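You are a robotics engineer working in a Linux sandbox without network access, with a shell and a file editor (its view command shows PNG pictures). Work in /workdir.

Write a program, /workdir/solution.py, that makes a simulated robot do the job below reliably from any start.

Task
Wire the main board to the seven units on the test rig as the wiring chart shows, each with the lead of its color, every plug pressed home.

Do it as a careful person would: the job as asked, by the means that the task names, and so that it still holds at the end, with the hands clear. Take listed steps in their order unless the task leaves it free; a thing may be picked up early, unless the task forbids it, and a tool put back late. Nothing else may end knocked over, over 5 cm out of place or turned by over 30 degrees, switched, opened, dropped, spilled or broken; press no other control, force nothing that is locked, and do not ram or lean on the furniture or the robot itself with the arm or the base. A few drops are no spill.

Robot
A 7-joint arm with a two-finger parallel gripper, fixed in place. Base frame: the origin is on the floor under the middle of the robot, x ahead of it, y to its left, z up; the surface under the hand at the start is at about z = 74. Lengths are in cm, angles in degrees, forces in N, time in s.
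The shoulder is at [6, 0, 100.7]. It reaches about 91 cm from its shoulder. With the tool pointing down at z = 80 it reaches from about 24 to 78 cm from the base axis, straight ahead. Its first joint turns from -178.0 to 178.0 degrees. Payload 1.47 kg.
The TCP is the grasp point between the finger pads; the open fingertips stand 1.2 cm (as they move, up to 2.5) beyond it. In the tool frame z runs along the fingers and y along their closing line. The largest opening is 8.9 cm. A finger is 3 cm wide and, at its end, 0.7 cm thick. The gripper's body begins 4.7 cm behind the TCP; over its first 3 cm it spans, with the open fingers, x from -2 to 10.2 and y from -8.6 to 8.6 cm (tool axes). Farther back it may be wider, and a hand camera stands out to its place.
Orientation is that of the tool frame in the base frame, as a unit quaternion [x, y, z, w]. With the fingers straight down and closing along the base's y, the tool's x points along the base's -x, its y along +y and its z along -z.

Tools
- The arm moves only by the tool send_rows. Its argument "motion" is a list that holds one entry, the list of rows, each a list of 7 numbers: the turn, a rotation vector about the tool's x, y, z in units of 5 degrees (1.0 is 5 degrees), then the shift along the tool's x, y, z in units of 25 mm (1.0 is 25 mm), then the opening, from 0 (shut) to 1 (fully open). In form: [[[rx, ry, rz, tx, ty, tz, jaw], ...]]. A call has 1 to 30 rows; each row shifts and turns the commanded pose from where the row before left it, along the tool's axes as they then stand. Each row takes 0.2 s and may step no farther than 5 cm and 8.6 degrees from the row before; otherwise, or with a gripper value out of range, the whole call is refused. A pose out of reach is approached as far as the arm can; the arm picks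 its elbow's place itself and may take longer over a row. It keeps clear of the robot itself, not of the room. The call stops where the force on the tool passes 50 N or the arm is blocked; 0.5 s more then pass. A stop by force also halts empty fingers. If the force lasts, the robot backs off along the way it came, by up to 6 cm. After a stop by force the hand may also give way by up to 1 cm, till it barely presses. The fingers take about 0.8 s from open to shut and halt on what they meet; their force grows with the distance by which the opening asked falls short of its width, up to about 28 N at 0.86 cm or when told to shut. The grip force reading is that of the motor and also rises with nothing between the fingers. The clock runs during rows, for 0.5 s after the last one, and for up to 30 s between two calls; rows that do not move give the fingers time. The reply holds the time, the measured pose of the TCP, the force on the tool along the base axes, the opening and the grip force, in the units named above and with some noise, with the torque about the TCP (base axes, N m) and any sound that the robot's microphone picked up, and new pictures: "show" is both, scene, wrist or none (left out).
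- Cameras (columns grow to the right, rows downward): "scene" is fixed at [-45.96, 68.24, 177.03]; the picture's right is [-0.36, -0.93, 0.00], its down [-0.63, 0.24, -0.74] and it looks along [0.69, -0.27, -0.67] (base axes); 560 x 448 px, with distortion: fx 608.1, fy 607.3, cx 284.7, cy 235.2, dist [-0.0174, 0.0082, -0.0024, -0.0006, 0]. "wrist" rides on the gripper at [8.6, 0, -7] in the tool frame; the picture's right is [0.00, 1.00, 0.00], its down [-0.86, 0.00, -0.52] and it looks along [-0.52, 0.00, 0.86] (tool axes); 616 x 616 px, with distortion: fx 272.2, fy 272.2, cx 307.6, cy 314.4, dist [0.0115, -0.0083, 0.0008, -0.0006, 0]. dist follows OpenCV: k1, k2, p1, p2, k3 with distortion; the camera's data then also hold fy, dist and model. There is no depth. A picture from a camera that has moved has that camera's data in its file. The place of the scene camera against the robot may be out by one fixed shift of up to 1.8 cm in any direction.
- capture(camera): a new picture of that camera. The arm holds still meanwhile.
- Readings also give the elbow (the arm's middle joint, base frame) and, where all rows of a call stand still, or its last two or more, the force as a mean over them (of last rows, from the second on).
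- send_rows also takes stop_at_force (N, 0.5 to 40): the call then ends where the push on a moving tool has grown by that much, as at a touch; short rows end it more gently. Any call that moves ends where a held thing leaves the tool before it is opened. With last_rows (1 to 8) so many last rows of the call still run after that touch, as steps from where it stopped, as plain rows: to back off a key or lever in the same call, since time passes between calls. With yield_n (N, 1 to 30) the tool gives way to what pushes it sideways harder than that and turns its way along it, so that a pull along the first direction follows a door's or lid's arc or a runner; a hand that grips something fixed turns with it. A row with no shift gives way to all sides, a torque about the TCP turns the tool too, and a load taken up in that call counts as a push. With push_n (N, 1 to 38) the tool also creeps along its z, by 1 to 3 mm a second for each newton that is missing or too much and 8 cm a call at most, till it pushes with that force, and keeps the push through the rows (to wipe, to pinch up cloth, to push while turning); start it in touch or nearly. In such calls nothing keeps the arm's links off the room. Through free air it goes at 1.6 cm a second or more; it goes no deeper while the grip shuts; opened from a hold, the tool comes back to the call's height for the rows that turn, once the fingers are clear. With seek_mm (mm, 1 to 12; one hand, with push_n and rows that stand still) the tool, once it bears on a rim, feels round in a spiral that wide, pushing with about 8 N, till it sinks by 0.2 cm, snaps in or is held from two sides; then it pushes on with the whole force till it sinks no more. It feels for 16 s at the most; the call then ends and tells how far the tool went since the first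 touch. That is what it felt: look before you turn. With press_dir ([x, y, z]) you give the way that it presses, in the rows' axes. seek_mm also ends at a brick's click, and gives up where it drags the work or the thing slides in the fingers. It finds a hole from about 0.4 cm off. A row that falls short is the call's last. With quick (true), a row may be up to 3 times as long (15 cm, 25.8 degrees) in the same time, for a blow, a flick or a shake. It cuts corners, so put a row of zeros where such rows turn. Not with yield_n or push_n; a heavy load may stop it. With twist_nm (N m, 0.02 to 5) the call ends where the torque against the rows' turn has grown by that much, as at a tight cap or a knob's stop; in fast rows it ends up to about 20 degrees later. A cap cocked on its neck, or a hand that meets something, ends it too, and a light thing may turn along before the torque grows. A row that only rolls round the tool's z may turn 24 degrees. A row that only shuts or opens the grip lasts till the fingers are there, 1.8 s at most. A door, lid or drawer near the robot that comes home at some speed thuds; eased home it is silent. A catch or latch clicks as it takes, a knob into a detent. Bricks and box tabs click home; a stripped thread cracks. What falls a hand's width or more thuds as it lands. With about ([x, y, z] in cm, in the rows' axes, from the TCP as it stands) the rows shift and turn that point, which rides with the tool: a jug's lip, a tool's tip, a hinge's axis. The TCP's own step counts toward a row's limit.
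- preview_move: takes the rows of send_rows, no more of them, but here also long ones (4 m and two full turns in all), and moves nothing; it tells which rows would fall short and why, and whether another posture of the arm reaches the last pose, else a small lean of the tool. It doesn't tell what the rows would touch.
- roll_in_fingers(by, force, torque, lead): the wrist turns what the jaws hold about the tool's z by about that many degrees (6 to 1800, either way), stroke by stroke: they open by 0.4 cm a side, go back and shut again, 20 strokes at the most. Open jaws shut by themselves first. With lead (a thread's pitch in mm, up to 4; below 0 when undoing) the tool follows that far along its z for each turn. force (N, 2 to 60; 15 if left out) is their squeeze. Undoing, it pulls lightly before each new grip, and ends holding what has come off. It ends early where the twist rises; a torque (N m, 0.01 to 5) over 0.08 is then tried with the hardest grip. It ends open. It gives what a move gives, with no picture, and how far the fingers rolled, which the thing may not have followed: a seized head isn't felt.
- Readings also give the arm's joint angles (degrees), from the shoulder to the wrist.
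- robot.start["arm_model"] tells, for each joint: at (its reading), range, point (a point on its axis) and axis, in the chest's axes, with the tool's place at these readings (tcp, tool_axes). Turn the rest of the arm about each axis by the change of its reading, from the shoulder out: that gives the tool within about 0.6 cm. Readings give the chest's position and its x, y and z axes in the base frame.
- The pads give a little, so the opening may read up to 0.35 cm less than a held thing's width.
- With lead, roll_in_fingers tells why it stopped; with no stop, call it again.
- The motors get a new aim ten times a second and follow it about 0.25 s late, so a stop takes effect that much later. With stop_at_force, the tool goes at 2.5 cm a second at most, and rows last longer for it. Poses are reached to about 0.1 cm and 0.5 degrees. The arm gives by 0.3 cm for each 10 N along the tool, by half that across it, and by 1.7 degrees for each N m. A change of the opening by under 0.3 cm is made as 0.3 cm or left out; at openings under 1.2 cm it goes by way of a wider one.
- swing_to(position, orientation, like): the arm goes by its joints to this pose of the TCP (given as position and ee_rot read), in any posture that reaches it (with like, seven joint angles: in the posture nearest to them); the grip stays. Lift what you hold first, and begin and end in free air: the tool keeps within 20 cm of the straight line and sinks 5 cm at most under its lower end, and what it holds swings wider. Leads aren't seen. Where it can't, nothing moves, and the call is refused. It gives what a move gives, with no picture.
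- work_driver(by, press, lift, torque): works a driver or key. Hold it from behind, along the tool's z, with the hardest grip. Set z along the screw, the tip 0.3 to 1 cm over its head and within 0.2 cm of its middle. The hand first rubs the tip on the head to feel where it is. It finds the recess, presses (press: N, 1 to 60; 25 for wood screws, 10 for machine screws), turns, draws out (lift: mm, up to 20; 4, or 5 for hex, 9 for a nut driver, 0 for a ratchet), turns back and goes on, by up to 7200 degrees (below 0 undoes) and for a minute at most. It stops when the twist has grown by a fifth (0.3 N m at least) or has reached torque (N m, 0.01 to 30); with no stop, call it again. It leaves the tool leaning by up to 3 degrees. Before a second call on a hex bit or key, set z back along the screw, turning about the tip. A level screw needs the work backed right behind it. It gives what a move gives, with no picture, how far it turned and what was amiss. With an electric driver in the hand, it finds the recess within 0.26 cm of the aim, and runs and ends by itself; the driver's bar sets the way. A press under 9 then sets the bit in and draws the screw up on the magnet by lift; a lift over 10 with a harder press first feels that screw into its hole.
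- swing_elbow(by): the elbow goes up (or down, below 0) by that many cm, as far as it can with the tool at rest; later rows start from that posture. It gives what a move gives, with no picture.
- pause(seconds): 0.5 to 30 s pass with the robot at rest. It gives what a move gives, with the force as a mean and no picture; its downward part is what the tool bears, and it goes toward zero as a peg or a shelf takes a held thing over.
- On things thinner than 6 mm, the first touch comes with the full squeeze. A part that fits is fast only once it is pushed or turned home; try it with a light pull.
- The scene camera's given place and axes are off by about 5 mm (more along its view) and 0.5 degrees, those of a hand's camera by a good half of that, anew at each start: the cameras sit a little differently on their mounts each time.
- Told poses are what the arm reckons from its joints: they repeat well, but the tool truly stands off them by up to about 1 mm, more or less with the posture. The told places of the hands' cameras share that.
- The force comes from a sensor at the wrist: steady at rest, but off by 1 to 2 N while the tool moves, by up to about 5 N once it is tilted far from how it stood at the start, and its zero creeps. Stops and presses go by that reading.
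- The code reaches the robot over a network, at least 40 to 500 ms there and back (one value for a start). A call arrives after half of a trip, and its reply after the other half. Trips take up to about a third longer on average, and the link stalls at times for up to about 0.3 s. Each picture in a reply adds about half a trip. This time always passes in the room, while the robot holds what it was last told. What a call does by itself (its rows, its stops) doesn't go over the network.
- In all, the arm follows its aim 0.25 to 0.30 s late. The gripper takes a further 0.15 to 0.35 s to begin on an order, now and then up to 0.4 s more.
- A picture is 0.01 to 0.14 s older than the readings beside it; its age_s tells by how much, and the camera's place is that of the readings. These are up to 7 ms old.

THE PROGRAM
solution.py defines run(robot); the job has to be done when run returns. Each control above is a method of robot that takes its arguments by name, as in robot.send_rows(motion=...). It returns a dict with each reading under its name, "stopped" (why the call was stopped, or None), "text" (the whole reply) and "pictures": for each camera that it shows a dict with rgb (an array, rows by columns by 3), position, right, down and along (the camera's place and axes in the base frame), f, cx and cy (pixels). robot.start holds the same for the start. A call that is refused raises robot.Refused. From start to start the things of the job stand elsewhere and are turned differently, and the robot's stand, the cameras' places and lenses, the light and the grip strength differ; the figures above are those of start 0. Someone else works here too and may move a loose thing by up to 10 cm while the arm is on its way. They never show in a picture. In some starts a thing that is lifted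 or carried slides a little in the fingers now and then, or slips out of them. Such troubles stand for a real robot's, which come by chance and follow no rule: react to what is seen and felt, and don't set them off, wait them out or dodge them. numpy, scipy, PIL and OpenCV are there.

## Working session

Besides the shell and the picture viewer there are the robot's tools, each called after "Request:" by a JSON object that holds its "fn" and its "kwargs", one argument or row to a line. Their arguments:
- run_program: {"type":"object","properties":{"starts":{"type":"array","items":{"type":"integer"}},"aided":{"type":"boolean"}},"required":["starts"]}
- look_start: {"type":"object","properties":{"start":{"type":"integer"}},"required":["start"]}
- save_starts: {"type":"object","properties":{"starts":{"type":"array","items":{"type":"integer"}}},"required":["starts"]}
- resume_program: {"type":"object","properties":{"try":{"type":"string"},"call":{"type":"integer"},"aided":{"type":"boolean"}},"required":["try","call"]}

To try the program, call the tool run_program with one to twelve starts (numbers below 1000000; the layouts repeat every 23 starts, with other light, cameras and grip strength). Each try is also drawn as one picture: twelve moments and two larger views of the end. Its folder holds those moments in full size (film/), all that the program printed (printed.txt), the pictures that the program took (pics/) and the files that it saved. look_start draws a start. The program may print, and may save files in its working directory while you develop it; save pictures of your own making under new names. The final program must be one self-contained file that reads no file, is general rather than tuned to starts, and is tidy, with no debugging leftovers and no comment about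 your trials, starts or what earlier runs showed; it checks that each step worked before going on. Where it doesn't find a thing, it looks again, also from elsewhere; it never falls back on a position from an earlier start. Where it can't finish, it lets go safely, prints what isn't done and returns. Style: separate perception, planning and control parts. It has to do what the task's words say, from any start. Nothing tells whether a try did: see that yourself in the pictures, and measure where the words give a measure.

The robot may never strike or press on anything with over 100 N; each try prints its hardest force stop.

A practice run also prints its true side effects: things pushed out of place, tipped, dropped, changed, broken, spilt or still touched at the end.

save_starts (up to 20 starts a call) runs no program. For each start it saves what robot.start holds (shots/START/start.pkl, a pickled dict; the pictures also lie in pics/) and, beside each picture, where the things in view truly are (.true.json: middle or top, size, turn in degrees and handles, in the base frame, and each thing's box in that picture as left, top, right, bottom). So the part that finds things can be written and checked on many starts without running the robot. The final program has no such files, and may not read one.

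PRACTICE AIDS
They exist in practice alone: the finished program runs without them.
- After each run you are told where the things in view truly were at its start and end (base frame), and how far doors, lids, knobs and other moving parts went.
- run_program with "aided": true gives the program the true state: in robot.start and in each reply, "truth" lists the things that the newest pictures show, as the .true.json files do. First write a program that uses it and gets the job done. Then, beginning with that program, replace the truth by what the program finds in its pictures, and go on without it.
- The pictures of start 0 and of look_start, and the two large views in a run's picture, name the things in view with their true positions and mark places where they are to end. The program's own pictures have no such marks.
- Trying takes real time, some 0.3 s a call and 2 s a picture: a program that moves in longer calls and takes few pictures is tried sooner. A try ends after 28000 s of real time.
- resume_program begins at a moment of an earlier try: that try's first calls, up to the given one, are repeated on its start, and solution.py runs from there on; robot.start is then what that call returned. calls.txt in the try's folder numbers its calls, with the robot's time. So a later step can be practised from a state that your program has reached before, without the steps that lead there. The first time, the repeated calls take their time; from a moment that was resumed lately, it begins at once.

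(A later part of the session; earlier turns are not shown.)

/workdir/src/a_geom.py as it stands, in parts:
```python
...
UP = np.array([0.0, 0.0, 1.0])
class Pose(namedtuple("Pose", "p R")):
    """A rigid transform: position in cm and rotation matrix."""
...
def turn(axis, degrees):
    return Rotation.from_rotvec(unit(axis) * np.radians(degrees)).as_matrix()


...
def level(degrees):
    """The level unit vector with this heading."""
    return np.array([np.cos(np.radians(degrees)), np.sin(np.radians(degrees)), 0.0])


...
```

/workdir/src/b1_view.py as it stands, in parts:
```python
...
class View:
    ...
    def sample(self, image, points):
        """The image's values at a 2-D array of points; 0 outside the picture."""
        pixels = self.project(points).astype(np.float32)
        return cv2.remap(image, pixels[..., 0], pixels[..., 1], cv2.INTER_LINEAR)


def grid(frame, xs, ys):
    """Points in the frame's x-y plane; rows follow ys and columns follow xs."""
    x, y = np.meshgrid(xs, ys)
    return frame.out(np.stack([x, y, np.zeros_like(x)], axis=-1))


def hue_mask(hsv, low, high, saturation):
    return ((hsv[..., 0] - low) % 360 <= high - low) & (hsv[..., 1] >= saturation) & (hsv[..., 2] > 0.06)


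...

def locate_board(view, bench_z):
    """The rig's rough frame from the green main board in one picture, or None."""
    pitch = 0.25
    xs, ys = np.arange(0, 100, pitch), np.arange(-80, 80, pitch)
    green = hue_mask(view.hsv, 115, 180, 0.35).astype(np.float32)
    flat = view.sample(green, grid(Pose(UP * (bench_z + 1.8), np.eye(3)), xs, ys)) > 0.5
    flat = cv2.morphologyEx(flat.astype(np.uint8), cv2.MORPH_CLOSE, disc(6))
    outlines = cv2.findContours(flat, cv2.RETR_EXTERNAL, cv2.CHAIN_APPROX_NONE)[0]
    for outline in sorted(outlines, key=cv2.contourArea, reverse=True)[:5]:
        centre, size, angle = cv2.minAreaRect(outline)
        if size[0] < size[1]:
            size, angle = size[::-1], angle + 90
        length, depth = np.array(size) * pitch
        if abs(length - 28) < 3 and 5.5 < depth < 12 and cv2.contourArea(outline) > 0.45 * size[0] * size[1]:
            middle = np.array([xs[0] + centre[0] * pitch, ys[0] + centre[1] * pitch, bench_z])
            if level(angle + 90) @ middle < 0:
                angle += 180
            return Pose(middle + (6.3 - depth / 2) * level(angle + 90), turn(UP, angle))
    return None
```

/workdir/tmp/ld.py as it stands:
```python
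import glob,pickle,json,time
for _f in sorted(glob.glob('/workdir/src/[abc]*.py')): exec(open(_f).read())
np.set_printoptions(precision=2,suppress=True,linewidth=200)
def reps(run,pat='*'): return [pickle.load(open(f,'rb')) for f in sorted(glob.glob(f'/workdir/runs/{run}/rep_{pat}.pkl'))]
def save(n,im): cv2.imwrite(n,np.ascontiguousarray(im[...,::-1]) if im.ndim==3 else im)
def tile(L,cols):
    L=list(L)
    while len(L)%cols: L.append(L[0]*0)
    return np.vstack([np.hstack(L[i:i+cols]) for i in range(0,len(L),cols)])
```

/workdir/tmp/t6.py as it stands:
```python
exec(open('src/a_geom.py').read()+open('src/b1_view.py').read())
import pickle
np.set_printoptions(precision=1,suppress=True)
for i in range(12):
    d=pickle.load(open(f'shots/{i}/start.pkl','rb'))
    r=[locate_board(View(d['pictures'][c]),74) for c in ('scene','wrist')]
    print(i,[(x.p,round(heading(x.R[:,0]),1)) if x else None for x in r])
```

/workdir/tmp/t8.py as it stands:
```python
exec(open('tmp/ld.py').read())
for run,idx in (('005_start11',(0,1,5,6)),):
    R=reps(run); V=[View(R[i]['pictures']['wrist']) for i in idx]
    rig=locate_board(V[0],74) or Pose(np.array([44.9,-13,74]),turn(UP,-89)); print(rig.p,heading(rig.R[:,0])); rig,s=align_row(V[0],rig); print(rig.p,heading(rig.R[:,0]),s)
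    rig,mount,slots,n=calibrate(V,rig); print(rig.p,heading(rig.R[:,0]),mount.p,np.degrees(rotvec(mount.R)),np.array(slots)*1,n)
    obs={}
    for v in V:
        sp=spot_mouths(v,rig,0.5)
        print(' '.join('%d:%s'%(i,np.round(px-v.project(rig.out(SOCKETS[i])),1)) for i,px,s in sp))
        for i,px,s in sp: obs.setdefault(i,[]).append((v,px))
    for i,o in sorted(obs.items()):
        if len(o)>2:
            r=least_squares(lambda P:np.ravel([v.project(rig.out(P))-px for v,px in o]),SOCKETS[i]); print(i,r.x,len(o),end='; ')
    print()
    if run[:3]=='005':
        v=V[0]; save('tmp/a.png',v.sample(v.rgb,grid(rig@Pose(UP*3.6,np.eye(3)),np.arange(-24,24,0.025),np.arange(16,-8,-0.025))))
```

View /workdir/tmp/a.png

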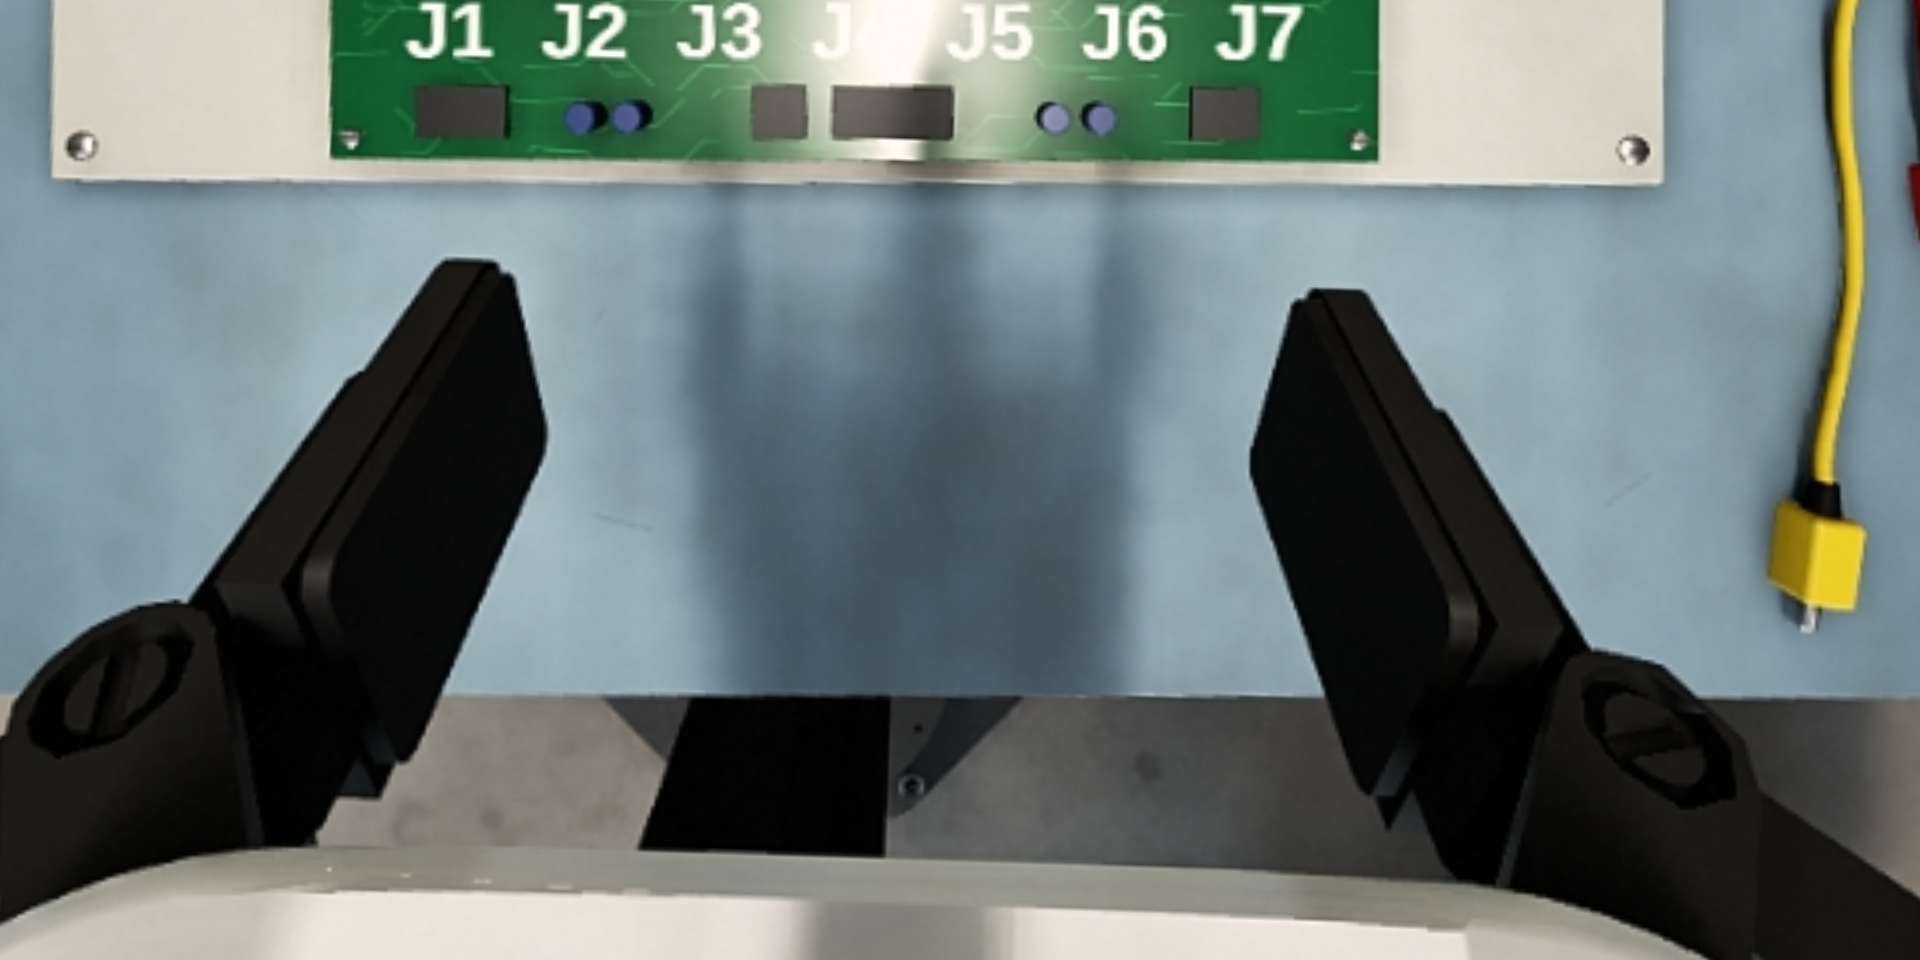

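```bash
cd /workdir; python3 - <<'E'
s=open('src/b1_view.py').read()
i=s.index('def locate_board')
s=s[:i]+'''def locate_board(view, bench_z):
    """The rig's rough frame from the green main board in one picture, and how well the board shows."""
    pitch = 0.5
    xs, ys = np.arange(0, 100, pitch), np.arange(-80, 80, pitch)
    green = hue_mask(view.hsv, 115, 180, 0.35).astype(np.float32)
    flat = view.sample(green, grid(Pose(UP * (bench_z + 1.8), np.eye(3)), xs, ys))
    offsets = grid(Pose(np.zeros(3), np.eye(3)), *[np.arange(-19, 19.1, pitch)] * 2)
    found = []
    for angle in range(0, 180, 3):
        beyond = np.maximum(abs(offsets @ level(angle)) - 14, abs(offsets @ level(angle + 90)) - 4.5)
        inside, ring = beyond < 0, (beyond > 0.5) & (beyond < 3.5)
        scores = cv2.filter2D(flat, -1, inside / inside.sum() - 2 * ring / ring.sum(), borderType=cv2.BORDER_CONSTANT)
        _, score, _, (col, row) = cv2.minMaxLoc(scores)
        middle = np.array([xs[col], ys[row], bench_z])
        facing = angle if level(angle + 90) @ middle > 0 else angle + 180
        found.append((Pose(middle + 1.8 * level(facing + 90), turn(UP, facing)), score))
    return max(found, key=lambda item: item[1])

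'''
open('src/b1_view.py','w').write(s)
E
sed -i 's/print(i,.*/print(i,[(x.p,round(heading(x.R[:,0]),1),round(s,2)) for x,s in r])/' tmp/t6.py; python3 tmp/t6.py; sed -i "s/rig=locate_board(V\[0\],74) or Pose(np.array(\[44.9,-13,74\]),turn(UP,-89))/rig=locate_board(V[0],74)[0]/" tmp/t8.py; python3 tmp/t8.py
```

```text
0 [(array([53.3, 24.3, 74. ]), -45.0, 0.51), (array([52.3, 24.8, 74. ]), -45.0, 0.46)]
1 [(array([ 44.3, -13.5,  74. ]), -90.0, 0.47), (array([ 44.8, -14.5,  74. ]), -90.0, 0.27)]
2 [(array([ 44.3, -11. ,  74. ]), -90.0, 0.53), (array([44.3, -9. , 74. ]), -90.0, 0.5)]
3 [(array([ 55.3, -15. ,  74. ]), -90.0, 0.53), (array([ 54.3, -13.5,  74. ]), -90.0, 0.48)]
4 [(array([ 47.8, -17. ,  74. ]), -90.0, 0.5), (array([ 49.8, -13. ,  74. ]), -90.0, 0.26)]
5 [(array([ 55.3, -17. ,  74. ]), -90.0, 0.49), (array([ 54.3, -18.5,  74. ]), -90.0, 0.41)]
6 [(array([ 48.3, -13.5,  74. ]), -90.0, 0.47), (array([ 49.8, -15. ,  74. ]), -90.0, 0.39)]
7 [(array([53.8, -9. , 74. ]), -90.0, 0.47), (array([54.3, -9. , 74. ]), -90.0, 0.34)]
8 [(array([ 53.8, -17.5,  74. ]), -90.0, 0.52), (array([ 54.3, -19. ,  74. ]), -90.0, 0.41)]
9 [(array([52.8, 27.3, 74. ]), -45.0, 0.47), (array([51.8, 24.8, 74. ]), -45.0, 0.45)]
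10 [(array([ 44.3, -18.5,  74. ]), -90.0, 0.44), (array([ 44.3, -19. ,  74. ]), -90.0, 0.53)]
11 [(array([ 57.8, -10.5,  74. ]), -90.0, 0.49), (array([59.3, -8.5, 74. ]), -90.0, 0.53)]
[59.3 -9.  74. ] -90.00000000000001
[59.64 -8.82 74.  ] -90.00000000000001 0.6861398816108704
[59.65 -8.93 74.04] -90.28234762078384 [ 0.09  0.05 -0.14] [0.02 0.02 0.06] [0 0 1 0 1 1 0 0 0 0 0 1 0 1] 4
0:[-0.1  0.1] 1:[-0.1  0.1] 2:[-0.2  0. ] 3:[-0.8 -0. ] 4:[-0.1 -0.1] 5:[-0.2 -0. ] 6:[-0.4 -0.1] 10:[-0.3  0.2] 13:[-0.3  0.1]
0:[0.3 0.5] 1:[0.3 0.3] 2:[0.2 0.2] 3:[0.2 0.1] 4:[0.2 0. ] 5:[ 0.3 -0.1] 8:[0.3 0.6] 11:[0.3 0.1]
2:[-0.1 -0. ] 3:[ 0. -0.] 4:[-0.1 -0.1] 5:[-0.1 -0.1] 6:[-0.2 -0. ] 10:[-0.   0.1]
0:[ 0.3 -0.3] 1:[ 0.  -0.3] 2:[-0.1 -0.3] 3:[ 0.1 -0.4] 4:[-0.3 -0.2] 5:[-0.2 -0.2] 6:[-0.  -0.3] 7:[0.8 0.1] 13:[ 0.1 -0.2]
0 [-10.79  -0.01   3.83] 3; 1 [-7.19 -0.    3.81] 3; 2 [-3.6 -0.   3.8] 4; 3 [-0.02 -0.    3.79] 4; 4 [3.61 0.   3.79] 4; 5 [7.2  0.01 3.78] 4; 6 [10.79  0.    3.78] 3; 
```

View /workdir/tmp/a.png

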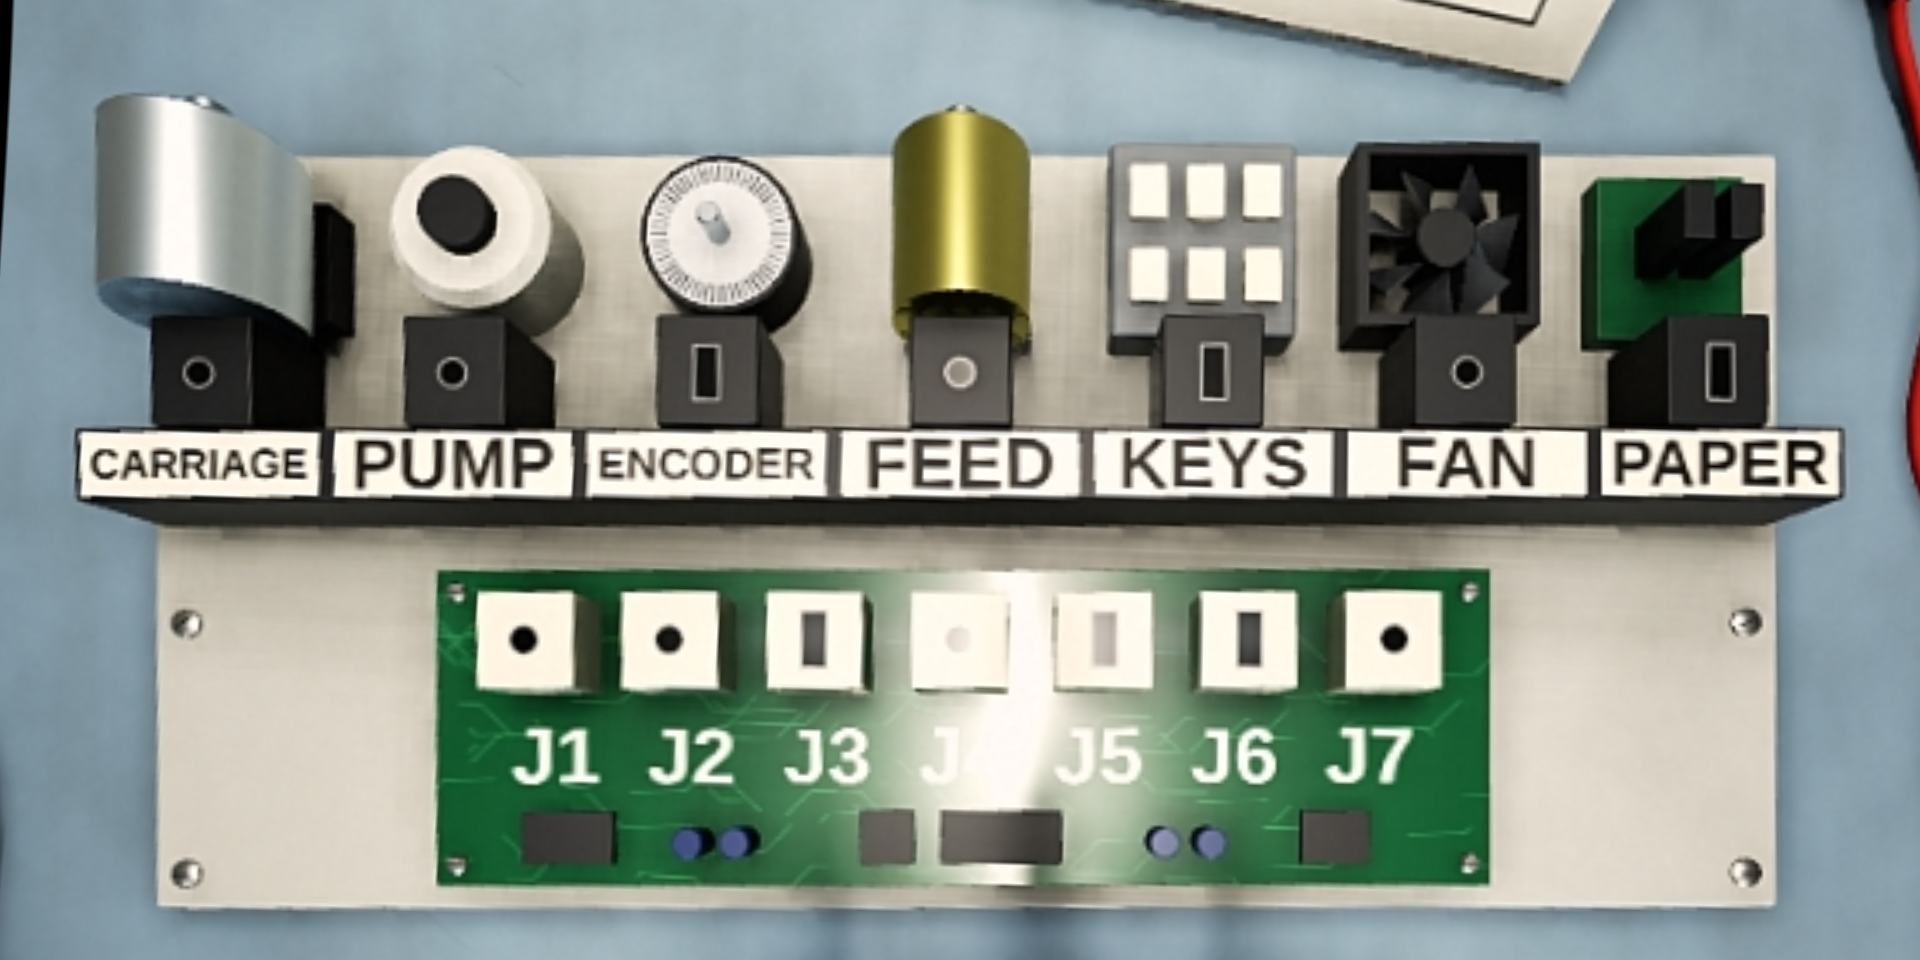

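```bash
cd /workdir; ls; ls src tmp runs; wc -l src/*; cat src/a_geom.py src/b1_view.py
```

```text
pics
runs
shots
solution.py
src
start0
tmp
runs:
002_start1
003_start1
004_start1
005_start0
005_start1
005_start11
005_start4

src:
a_geom.py
b1_view.py
b2_rig.py
c_kin.py
d_arm.py

tmp:
a.png
b.png
cam.py
e1.py
e2.py
e3.py
e4.py
kin.py
ld.py
lib0.py
m0.png
m1.png
mont.py
t1.py
t2.py
t3.py
t4.py
t5.py
t6.py
t7.py
t8.py
w0.png
x_common.py
   91 src/a_geom.py
   85 src/b1_view.py
   96 src/b2_rig.py
  147 src/c_kin.py
   51 src/d_arm.py
  470 total
import itertools
from collections import namedtuple

import cv2
import numpy as np
from scipy.optimize import least_squares, linear_sum_assignment
from scipy.spatial.transform import Rotation

# ---------------------------------------------------------------- geometry

UP = np.array([0.0, 0.0, 1.0])


class Pose(namedtuple("Pose", "p R")):
    """A rigid transform: position in cm and rotation matrix."""

    def __matmul__(self, other):
        return Pose(self.p + self.R @ other.p, self.R @ other.R)

    def inverse(self):
        return Pose(-self.R.T @ self.p, self.R.T)

    def out(self, points):
        """Points given in this frame, in the parent's frame."""
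        return np.asarray(points, float) @ self.R.T + self.p

    def into(self, points):
        """Points given in the parent's frame, in this frame."""
        return (np.asarray(points, float) - self.p) @ self.R

    def moved(self, shift):
        return Pose(self.p + np.asarray(shift, float), self.R)


def unit(vector):
    vector = np.asarray(vector, float)
    return vector / np.linalg.norm(vector, axis=-1, keepdims=True)


def turn(axis, degrees):
    return Rotation.from_rotvec(unit(axis) * np.radians(degrees)).as_matrix()


def rotvec(matrix):
    return Rotation.from_matrix(matrix).as_rotvec()


def from_rotvec(vector):
    return Rotation.from_rotvec(vector).as_matrix()


def angle_between(first, second):
    """The angle in degrees between two rotation matrices."""
    return float(np.degrees(np.linalg.norm(rotvec(first.T @ second))))


def axes(z, x):
    """The rotation whose third axis is z and whose first axis is nearest to x."""
    z = unit(z)
    y = unit(np.cross(z, x))
    return np.column_stack([np.cross(y, z), y, z])


def level(degrees):
    """The level unit vector with this heading."""
    return np.array([np.cos(np.radians(degrees)), np.sin(np.radians(degrees)), 0.0])


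def heading(vector):
    return float(np.degrees(np.arctan2(vector[1], vector[0])))


def wrap(degrees):
    return (degrees + 180.0) % 360.0 - 180.0


def blend(first, second, share):
    return Pose(first.p + share * (second.p - first.p),
                first.R @ from_rotvec(share * rotvec(first.R.T @ second.R)))


def subdivide(start, waypoints, step, swing):
    """Poses along the waypoints, at most `step` cm and `swing` degrees apart."""
    poses = []
    for goal in waypoints:
        count = int(max(1, np.ceil(np.linalg.norm(goal.p - start.p) / step),
                        np.ceil(angle_between(start.R, goal.R) / swing)))
        poses += [blend(start, goal, (i + 1) / count) for i in range(count)]
        start = goal
    return poses


# ---------------------------------------------------------------- perception: pictures

# Range of hue in degrees and least saturation of each lead's plastic; white is told apart otherwise.
HUES = {"red": (-14, 9, 0.5), "orange": (11, 33, 0.5), "yellow": (40, 64, 0.48), "green": (108, 141, 0.48),
        "blue": (217, 243, 0.52), "purple": (251, 295, 0.42)}


class View:
    """A picture with the camera that took it."""

    def __init__(self, picture, tool=None, mount=None):
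        self.rgb = picture["rgb"]
        self.matrix = np.array([[picture["f"], 0, picture["cx"]],
                                [0, picture.get("fy", picture["f"]), picture["cy"]], [0, 0, 1]])
        self.dist = np.array(picture.get("dist", np.zeros(5)), float)
        told = np.column_stack([picture["right"], picture["down"], picture["along"]])
        self.told = Pose(np.array(picture["position"], float), from_rotvec(rotvec(told)))
        self.camera = self.told if mount is None else self.told @ mount
        self.tool = tool
        self.hsv = cv2.cvtColor(cv2.GaussianBlur(self.rgb.astype(np.float32) / 255, (0, 0), 0.6), cv2.COLOR_RGB2HSV)

    def project(self, points, camera=None):
        """Pixels of points in the base frame; far outside the picture for what is behind the camera."""
        local = (camera or self.camera).into(points)
        depth = np.maximum(local[..., 2], 1e-3)
        x, y = local[..., 0] / depth, local[..., 1] / depth
        k1, k2, p1, p2, k3 = self.dist
        r2 = np.minimum(x * x + y * y, 3.0)
        gain = 1 + r2 * (k1 + r2 * (k2 + r2 * k3))
        bent = np.stack([x * gain + 2 * p1 * x * y + p2 * (r2 + 2 * x * x),
                         y * gain + p1 * (r2 + 2 * y * y) + 2 * p2 * x * y], axis=-1)
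        return np.clip(bent * np.diag(self.matrix)[:2] + self.matrix[:2, 2], -9999, 9999)

    def rays(self, pixels):
        flat = cv2.undistortPoints(np.asarray(pixels, float).reshape(-1, 1, 2), self.matrix, self.dist)[:, 0]
        return unit(np.column_stack([flat, np.ones(len(flat))]) @ self.camera.R.T)

    def on_level(self, pixels, z):
        """Where the pixels' rays meet the level plane at height z."""
        rays = self.rays(pixels)
        return self.camera.p + rays * (z - self.camera.p[2]) / np.minimum(rays[:, 2:], -1e-3)

    def scale(self, points):
        """Pixels per cm at these points."""
        return self.matrix[0, 0] / np.maximum(self.camera.into(points)[..., 2], 1.0)

    def sample(self, image, points):
        """The image's values at a 2-D array of points; 0 outside the picture."""
        pixels = self.project(points).astype(np.float32)
        return cv2.remap(image, pixels[..., 0], pixels[..., 1], cv2.INTER_LINEAR)


def grid(frame, xs, ys):
    """Points in the frame's x-y plane; rows follow ys and columns follow xs."""
    x, y = np.meshgrid(xs, ys)
    return frame.out(np.stack([x, y, np.zeros_like(x)], axis=-1))


def hue_mask(hsv, low, high, saturation):
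    return ((hsv[..., 0] - low) % 360 <= high - low) & (hsv[..., 1] >= saturation) & (hsv[..., 2] > 0.06)


def disc(radius):
    return cv2.getStructuringElement(cv2.MORPH_ELLIPSE, (2 * radius + 1, 2 * radius + 1))


def locate_board(view, bench_z):
    """The rig's rough frame from the green main board in one picture, and how well the board shows."""
    pitch = 0.5
    xs, ys = np.arange(0, 100, pitch), np.arange(-80, 80, pitch)
    green = hue_mask(view.hsv, 115, 180, 0.35).astype(np.float32)
    flat = view.sample(green, grid(Pose(UP * (bench_z + 1.8), np.eye(3)), xs, ys))
    offsets = grid(Pose(np.zeros(3), np.eye(3)), *[np.arange(-19, 19.1, pitch)] * 2)
    found = []
    for angle in range(0, 180, 3):
        beyond = np.maximum(abs(offsets @ level(angle)) - 14, abs(offsets @ level(angle + 90)) - 4.5)
        inside, ring = beyond < 0, (beyond > 0.5) & (beyond < 3.5)
        scores = cv2.filter2D(flat, -1, inside / inside.sum() - 2 * ring / ring.sum(), borderType=cv2.BORDER_CONSTANT)
        _, score, _, (col, row) = cv2.minMaxLoc(scores)
        middle = np.array([xs[col], ys[row], bench_z])
        facing = angle if level(angle + 90) @ middle > 0 else angle + 180
        found.append((Pose(middle + 1.8 * level(facing + 90), turn(UP, facing)), score))
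    return max(found, key=lambda item: item[1])
```

```bash
cd /workdir; cat src/b2_rig.py src/c_kin.py src/d_arm.py
```

```text
# ---------------------------------------------------------------- perception: the rig

# The rig's frame: origin on the bench under J4, x along the row toward J7, y toward the units.
# The board's sockets come first, from J1 on; then the units' sockets, in the same direction.
COUNT = 7
SOCKETS = np.array([[3.6 * (i - 3), 0.0, 3.8] for i in range(COUNT)] +
                   [[6.4 * (i - 3), 6.8, 3.4] for i in range(COUNT)])
PATCH_PITCH = 0.05


def grey(view):
    return view.rgb.astype(np.float32).mean(axis=2)


def peak(scores):
    """The column and row of the highest score, to a fraction of a pixel, and that score."""
    _, best, _, (col, row) = cv2.minMaxLoc(scores)
    place = np.array([col, row], float)
    if 0 < col < scores.shape[1] - 1 and 0 < row < scores.shape[0] - 1:
        for axis, (a, b) in enumerate((scores[row, [col - 1, col + 1]], scores[[row - 1, row + 1], col])):
            place[axis] += 0.5 * (a - b) / min(a - 2 * best + b, -1e-9)
    return place, best


def align_row(view, rig):
    """The rig's frame, refined by the row of white sockets, and how well they match."""
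    pitch, reach = 0.1, 4.0
    xs, ys = np.arange(-13.2, 13.25, pitch), np.arange(-1.8, 1.85, pitch)
    x, y = np.meshgrid((xs + 1.8) % 3.6 - 1.8, ys)
    pattern = (np.maximum(abs(x), abs(y)) < 1.25) & (np.hypot(x, y) > 0.4) & (abs(xs) < 12.2)
    whiteness = view.rgb.min(axis=2).astype(np.float32)
    found = []
    for angle in np.arange(-7.0, 7.1, 1.0):
        frame = rig @ Pose(UP * SOCKETS[0, 2], turn(UP, angle))
        flat = view.sample(whiteness, grid(frame, np.arange(xs[0] - reach, xs[-1] + reach, pitch),
                                           np.arange(ys[0] - reach, ys[-1] + reach, pitch)))
        place, score = peak(cv2.matchTemplate(flat, pattern.astype(np.float32), cv2.TM_CCOEFF_NORMED))
        found.append((Pose(frame.out(np.r_[place * pitch - reach, -SOCKETS[0, 2]]), frame.R), score))
    return max(found, key=lambda item: item[1])


def mouth_pattern(on_board, slot):
    """What a socket's mouth looks like: dark in white on the board, a bright rim in black at a unit."""
    x, y = np.meshgrid(*[np.arange(-0.95, 0.96, PATCH_PITCH)] * 2)
    beyond = np.maximum(abs(x) - 0.33, abs(y) - 0.72) if slot else np.hypot(x, y) - 0.34
    pattern = beyond > 0 if on_board else np.where(beyond > 0.02, 0.0, np.where(beyond > -0.08, 1.0, 0.15))
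    return cv2.GaussianBlur(pattern.astype(np.float32), (0, 0), 1.2)


def spot_mouths(view, rig, reach):
    """For each socket mouth seen near its expected place: its number, its pixel and whether it is a slot."""
    image, spots = grey(view), []
    steps = np.arange(-0.95 - reach, 0.96 + reach, PATCH_PITCH)
    for index, place in enumerate(SOCKETS):
        frame = rig @ Pose(place, np.eye(3))
        if view.scale(frame.p) < 9:
            continue
        patch = view.sample(image, grid(frame, steps, steps))
        matches = [peak(cv2.matchTemplate(patch, mouth_pattern(index < COUNT, slot), cv2.TM_CCOEFF_NORMED))
                   for slot in (False, True)]
        slot = bool(matches[1][1] > matches[0][1])
        shift, score = matches[slot]
        if score > (0.8 if index < COUNT else 0.55):
            spots.append((index, view.project(frame.out(np.r_[shift * PATCH_PITCH - reach, 0])), slot))
    return spots


def calibrate(views, rig):
    """The rig's frame and the hand camera's mounting error from views in different wrist poses.

    Also returns which sockets are slots, and how many views agree with the result."""
    def unpack(x):
        return rig @ Pose(x[:3], turn(UP, x[3])), Pose(x[4:7], from_rotvec(np.radians(x[7:10])))

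    def misses(x):
        frame, mount = unpack(x)
        return [view.project(frame.out(SOCKETS[index]), view.told @ mount) - pixel for view, index, pixel, _ in spots]

    def residuals(x):
        return np.r_[np.ravel(misses(x)), x[4:7] / 0.3, x[7:10] / 0.3]

    x = np.zeros(10)
    for reach in (0.9, 0.5):
        frame, mount = unpack(x)
        for view in views:
            view.camera = view.told @ mount
        spots = [(view, *spot) for view in views for spot in spot_mouths(view, frame, reach)]
        x = least_squares(residuals, x, loss="soft_l1", f_scale=0.7).x
    frame, mount = unpack(x)
    good = [spot for spot, miss in zip(spots, misses(x)) if np.linalg.norm(miss) < 2.5]
    slots = [sum(1 if slot else -1 for _, index, _, slot in good if index == i) > 0 for i in range(len(SOCKETS))]
    for view in views:
        view.camera = view.told @ mount
    return frame, mount, slots, sum(sum(spot[0] is view for spot in good) >= 5 for view in views)


# ---------------------------------------------------------------- planning: the arm


class Kinematics:
    """The arm's model; every method works on a batch of postures (degrees)."""

    # Spheres that cover the hand, in the tool frame: x, y, z, radius.
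    HAND = np.array([[0, 0, -25, 4.2], [0, 0, -20, 4.0], [0, 0, -15, 4.0],
                     [0, 2.3, -10.5, 3.2], [0, -2.3, -10.5, 3.2],
                     [0, 3.4, -6.3, 2.2], [0, -3.4, -6.3, 2.2], [0, 0, -6.5, 2.2],
                     [9.0, 0, -7.8, 2.2], [6.0, 0, -10.0, 1.2]])

    def __init__(self, start):
        model = start["arm_model"]
        chest = Pose(np.array(start["chest position"], float), np.array(start["chest axes"], float).T)
        self.zero = np.array(model["at"], float)
        self.low, self.high = np.array(model["range"], float).T
        self.points = chest.out(model["point"])
        self.axes = unit(np.array(model["axis"], float) @ chest.R.T)
        self.cross = np.array([np.cross(np.eye(3), axis) for axis in self.axes])
        self.tool = Pose(chest.out(model["tcp"]),
                         from_rotvec(rotvec(chest.R @ np.array(model["tool_axes"], float).T)))

    def forward(self, q):
        """Tool positions and rotations, and each joint's point and axis."""
        count = len(q)
        angles = np.radians(q - self.zero)[:, :, None, None]
        joints = np.eye(3) + np.sin(angles) * self.cross + (1 - np.cos(angles)) * (self.cross @ self.cross)
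        R, shift = np.tile(np.eye(3), (count, 1, 1)), np.zeros((count, 3))
        points, directions = np.empty((count, 7, 3)), np.empty((count, 7, 3))
        for i in range(7):
            points[:, i], directions[:, i] = R @ self.points[i] + shift, R @ self.axes[i]
            R = R @ joints[:, i]
            shift = points[:, i] - R @ self.points[i]
        return R @ self.tool.p + shift, R @ self.tool.R, points, directions

    def inverse(self, pose, q, rounds):
        """Least joint motion from q to the pose, as the arm itself resolves it; also the miss in cm."""
        for remaining in range(rounds, -1, -1):
            p, R, points, directions = self.forward(q)
            error = np.hstack([(pose.p - p) / 30, rotvec(pose.R @ R.transpose(0, 2, 1))])
            if not remaining:
                return q, 30 * np.linalg.norm(error, axis=1)
            Jt = np.concatenate([np.cross(directions, p[:, None] - points) / 30, directions], axis=2)
            step = (Jt @ np.linalg.solve(Jt.transpose(0, 2, 1) @ Jt + 1e-3 * np.eye(6), error[..., None]))[..., 0]
            step *= np.minimum(1, 0.4 / (np.abs(step).max(axis=1, keepdims=True) + 1e-9))
            q = np.clip(q + np.degrees(step), self.low, self.high)

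    def postures(self, pose, near):
        """A spread of distinct postures that reach the pose."""
        bearing = heading(pose.p - self.points[0])
        seeds = [near] + [[wrap(bearing - swivel * side), side * (20 + 0.5 * abs(swivel)), swivel * side, 100,
                           roll, pitch, spin]
                          for swivel in (-60, -30, 0, 30, 60) for side in (1, -1)
                          for roll, pitch in ((0, 70), (80, 70), (-80, 70), (150, 30), (-150, 30))
                          for spin in (-110, 0, 110)]
        q, miss = self.inverse(pose, np.array(seeds, float), 22)
        kept = []
        for posture in q[miss < 0.05]:
            if all(np.abs(posture - other).max() > 12 for other in kept):
                kept.append(posture)
        return np.array(kept).reshape(-1, 7)

    def spheres(self, q):
        """Centres and radii of spheres that cover elbow, forearm, wrist and hand."""
        p, R, points, a = self.forward(q)
        elbow, wrist = points[:, 3], points[:, 5]
        links = [(elbow, 5.5), (elbow - 6 * a[:, 3], 5.5), (wrist - 25 * a[:, 4], 5.0),
                 (wrist - 25 * a[:, 4] - 6 * a[:, 3], 5.0), (wrist - 17 * a[:, 4], 4.8),
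                 (wrist - 9 * a[:, 4] - 3 * a[:, 5], 4.5), (wrist + a[:, 5], 4.0), (wrist - 4.5 * a[:, 5], 4.2)]
        hand = p[:, None] + self.HAND[:, :3] @ R.transpose(0, 2, 1)
        return (np.concatenate([np.stack([c for c, _ in links], axis=1), hand], axis=1),
                np.r_[[r for _, r in links], self.HAND[:, 3]])

    def self_clearance(self, centres, radii):
        """The gap between wrist or hand and the arm's own column, stand and upper arm."""
        shoulder, outer, size = self.points[0], centres[:, 6:], radii[6:]
        nearest = shoulder + UP * np.clip(outer[..., 2:] - shoulder[2], -100, 0)
        column = np.linalg.norm(outer - nearest, axis=2) - size - 9.0
        limb = centres[:, :1] - shoulder
        share = np.clip(((outer - shoulder) * limb).sum(2) / (limb ** 2).sum(2), 0, 1)
        upper = np.linalg.norm(outer - shoulder - share[..., None] * limb, axis=2) - size - 7.5
        hand = np.linalg.norm(centres[:, 11:, None] - centres[:, None, 2:6], axis=3) - radii[11:, None] - radii[2:6]
        return np.minimum(np.minimum(column, upper).min(axis=1), hand.min(axis=(1, 2)) + 1.0)


class Room:
    """What the arm must keep off: the bench top and a set of boxes."""

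    def __init__(self, bench_z):
        self.bench_z = bench_z
        self.boxes = {}

    def put(self, name, frame, low, high):
        low, high = np.array(low, float), np.array(high, float)
        self.boxes[name] = (Pose(frame.out((low + high) / 2), frame.R), (high - low) / 2)

    def gap(self, points):
        gap = points[..., 2] - self.bench_z
        for frame, half in self.boxes.values():
            beyond = np.abs(frame.into(points)) - half
            gap = np.minimum(gap, np.linalg.norm(np.maximum(beyond, 0), axis=-1) + np.minimum(beyond.max(axis=-1), 0))
        return gap


class Planner:
    """Chooses postures in which a tool path stays reachable and clear."""

    def __init__(self, kinematics, room):
        self.kinematics, self.room = kinematics, room

    def margin(self, q):
        """The smallest reserve of each posture, in cm or what counts as much; below 0 is unsafe."""
        model = self.kinematics
        centres, radii = model.spheres(q)
        gaps = self.room.gap(centres) - radii
        limits = np.minimum(q - model.low, model.high - q).min(axis=1)
        return np.minimum.reduce([gaps[:, :11].min(axis=1) - 1.5, 3 * gaps[:, 11:].min(axis=1) - 0.6,
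                                  model.self_clearance(centres, radii), (limits - 2) / 3, (q[:, 3] - 32) / 4])

    def follow(self, q, start, waypoints):
        """The margins and last postures when the tool goes along the waypoints from each of q."""
        worst = np.full(len(q), np.inf)
        for pose in subdivide(start, waypoints, 4.0, 10.0):
            before = q
            q, miss = self.kinematics.inverse(pose, q, 3)
            jump = np.abs(q - before).max(axis=1)
            worst = np.minimum.reduce([worst, self.margin(q), np.where(miss > 0.3, -miss, np.inf), (50 - jump) / 5])
        return worst, q

    def swing_margin(self, start, goals):
        """The margins of straight joint moves from one posture to each of several."""
        shares = np.linspace(0, 1, 13)[1:, None, None]
        q = (start + shares * (goals - start)).reshape(-1, 7)
        tips = self.kinematics.forward(q)[0]
        return np.minimum(self.margin(q), self.room.gap(tips) - 6.0).reshape(len(shares), -1).min(axis=0)

    def best_start(self, now, waypoints):
        """The posture at the first waypoint that suits the rest best, and its margin."""
        q = self.kinematics.postures(waypoints[0], now)
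        if not len(q):
            return None, -np.inf
        margins = np.minimum(self.margin(q), self.follow(q, waypoints[0], waypoints[1:])[0])
        best = np.argmax(np.minimum(margins, 4.0) - np.abs(q - now).max(axis=1) / 120)
        return q[best], margins[best]


# ---------------------------------------------------------------- control: the arm


class Setback(Exception):
    """A step did not go as planned; the caller looks again and retries."""


class Arm:
    """Sends moves to the robot and keeps its latest readings."""

    FULL_OPENING = 8.9

    def __init__(self, robot):
        self.robot = robot
        self.opening = robot.start["width"]
        self.note(robot.start)

    def note(self, reply):
        self.reply = reply
        self.pose = Pose(np.array(reply["position"], float), Rotation.from_quat(reply["ee_rot"]).as_matrix())
        self.q = np.array(reply["joint angles"], float)
        self.force = np.array(reply["ft_force"], float)
        self.width = reply["width"]
        return reply

    def send(self, rows, **options):
        jaw = float(np.clip(self.opening / self.FULL_OPENING, 0, 1))
        return self.note(self.robot.send_rows(motion=[[[float(x) for x in row] + [jaw] for row in rows]], **options))

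    def move(self, waypoints, step=4.5, swing=8.0, rest=0, show=None, **options):
        """Goes through the waypoints in straight lines; tells whether the move was stopped."""
        poses = [self.pose] + subdivide(self.pose, waypoints, step, swing)
        rows = [np.r_[np.degrees(rotvec(a.R.T @ b.R)) / 5, a.into(b.p) / 2.5] for a, b in zip(poses, poses[1:])]
        rows += [np.zeros(6)] * rest
        for first in range(0, len(rows), 30):
            if show and first + 30 >= len(rows):
                options["show"] = show
            if self.send(rows[first:first + 30], **options)["stopped"]:
                return True
        return False

    def jaws(self, opening, **options):
        self.opening = opening
        self.send([np.zeros(6)] * 2, **options)

    def swing(self, pose, posture):
        quaternion = Rotation.from_matrix(pose.R).as_quat()
        return bool(self.note(self.robot.swing_to(position=pose.p.tolist(), orientation=quaternion.tolist(),
                                                  like=posture.tolist()))["stopped"])
```

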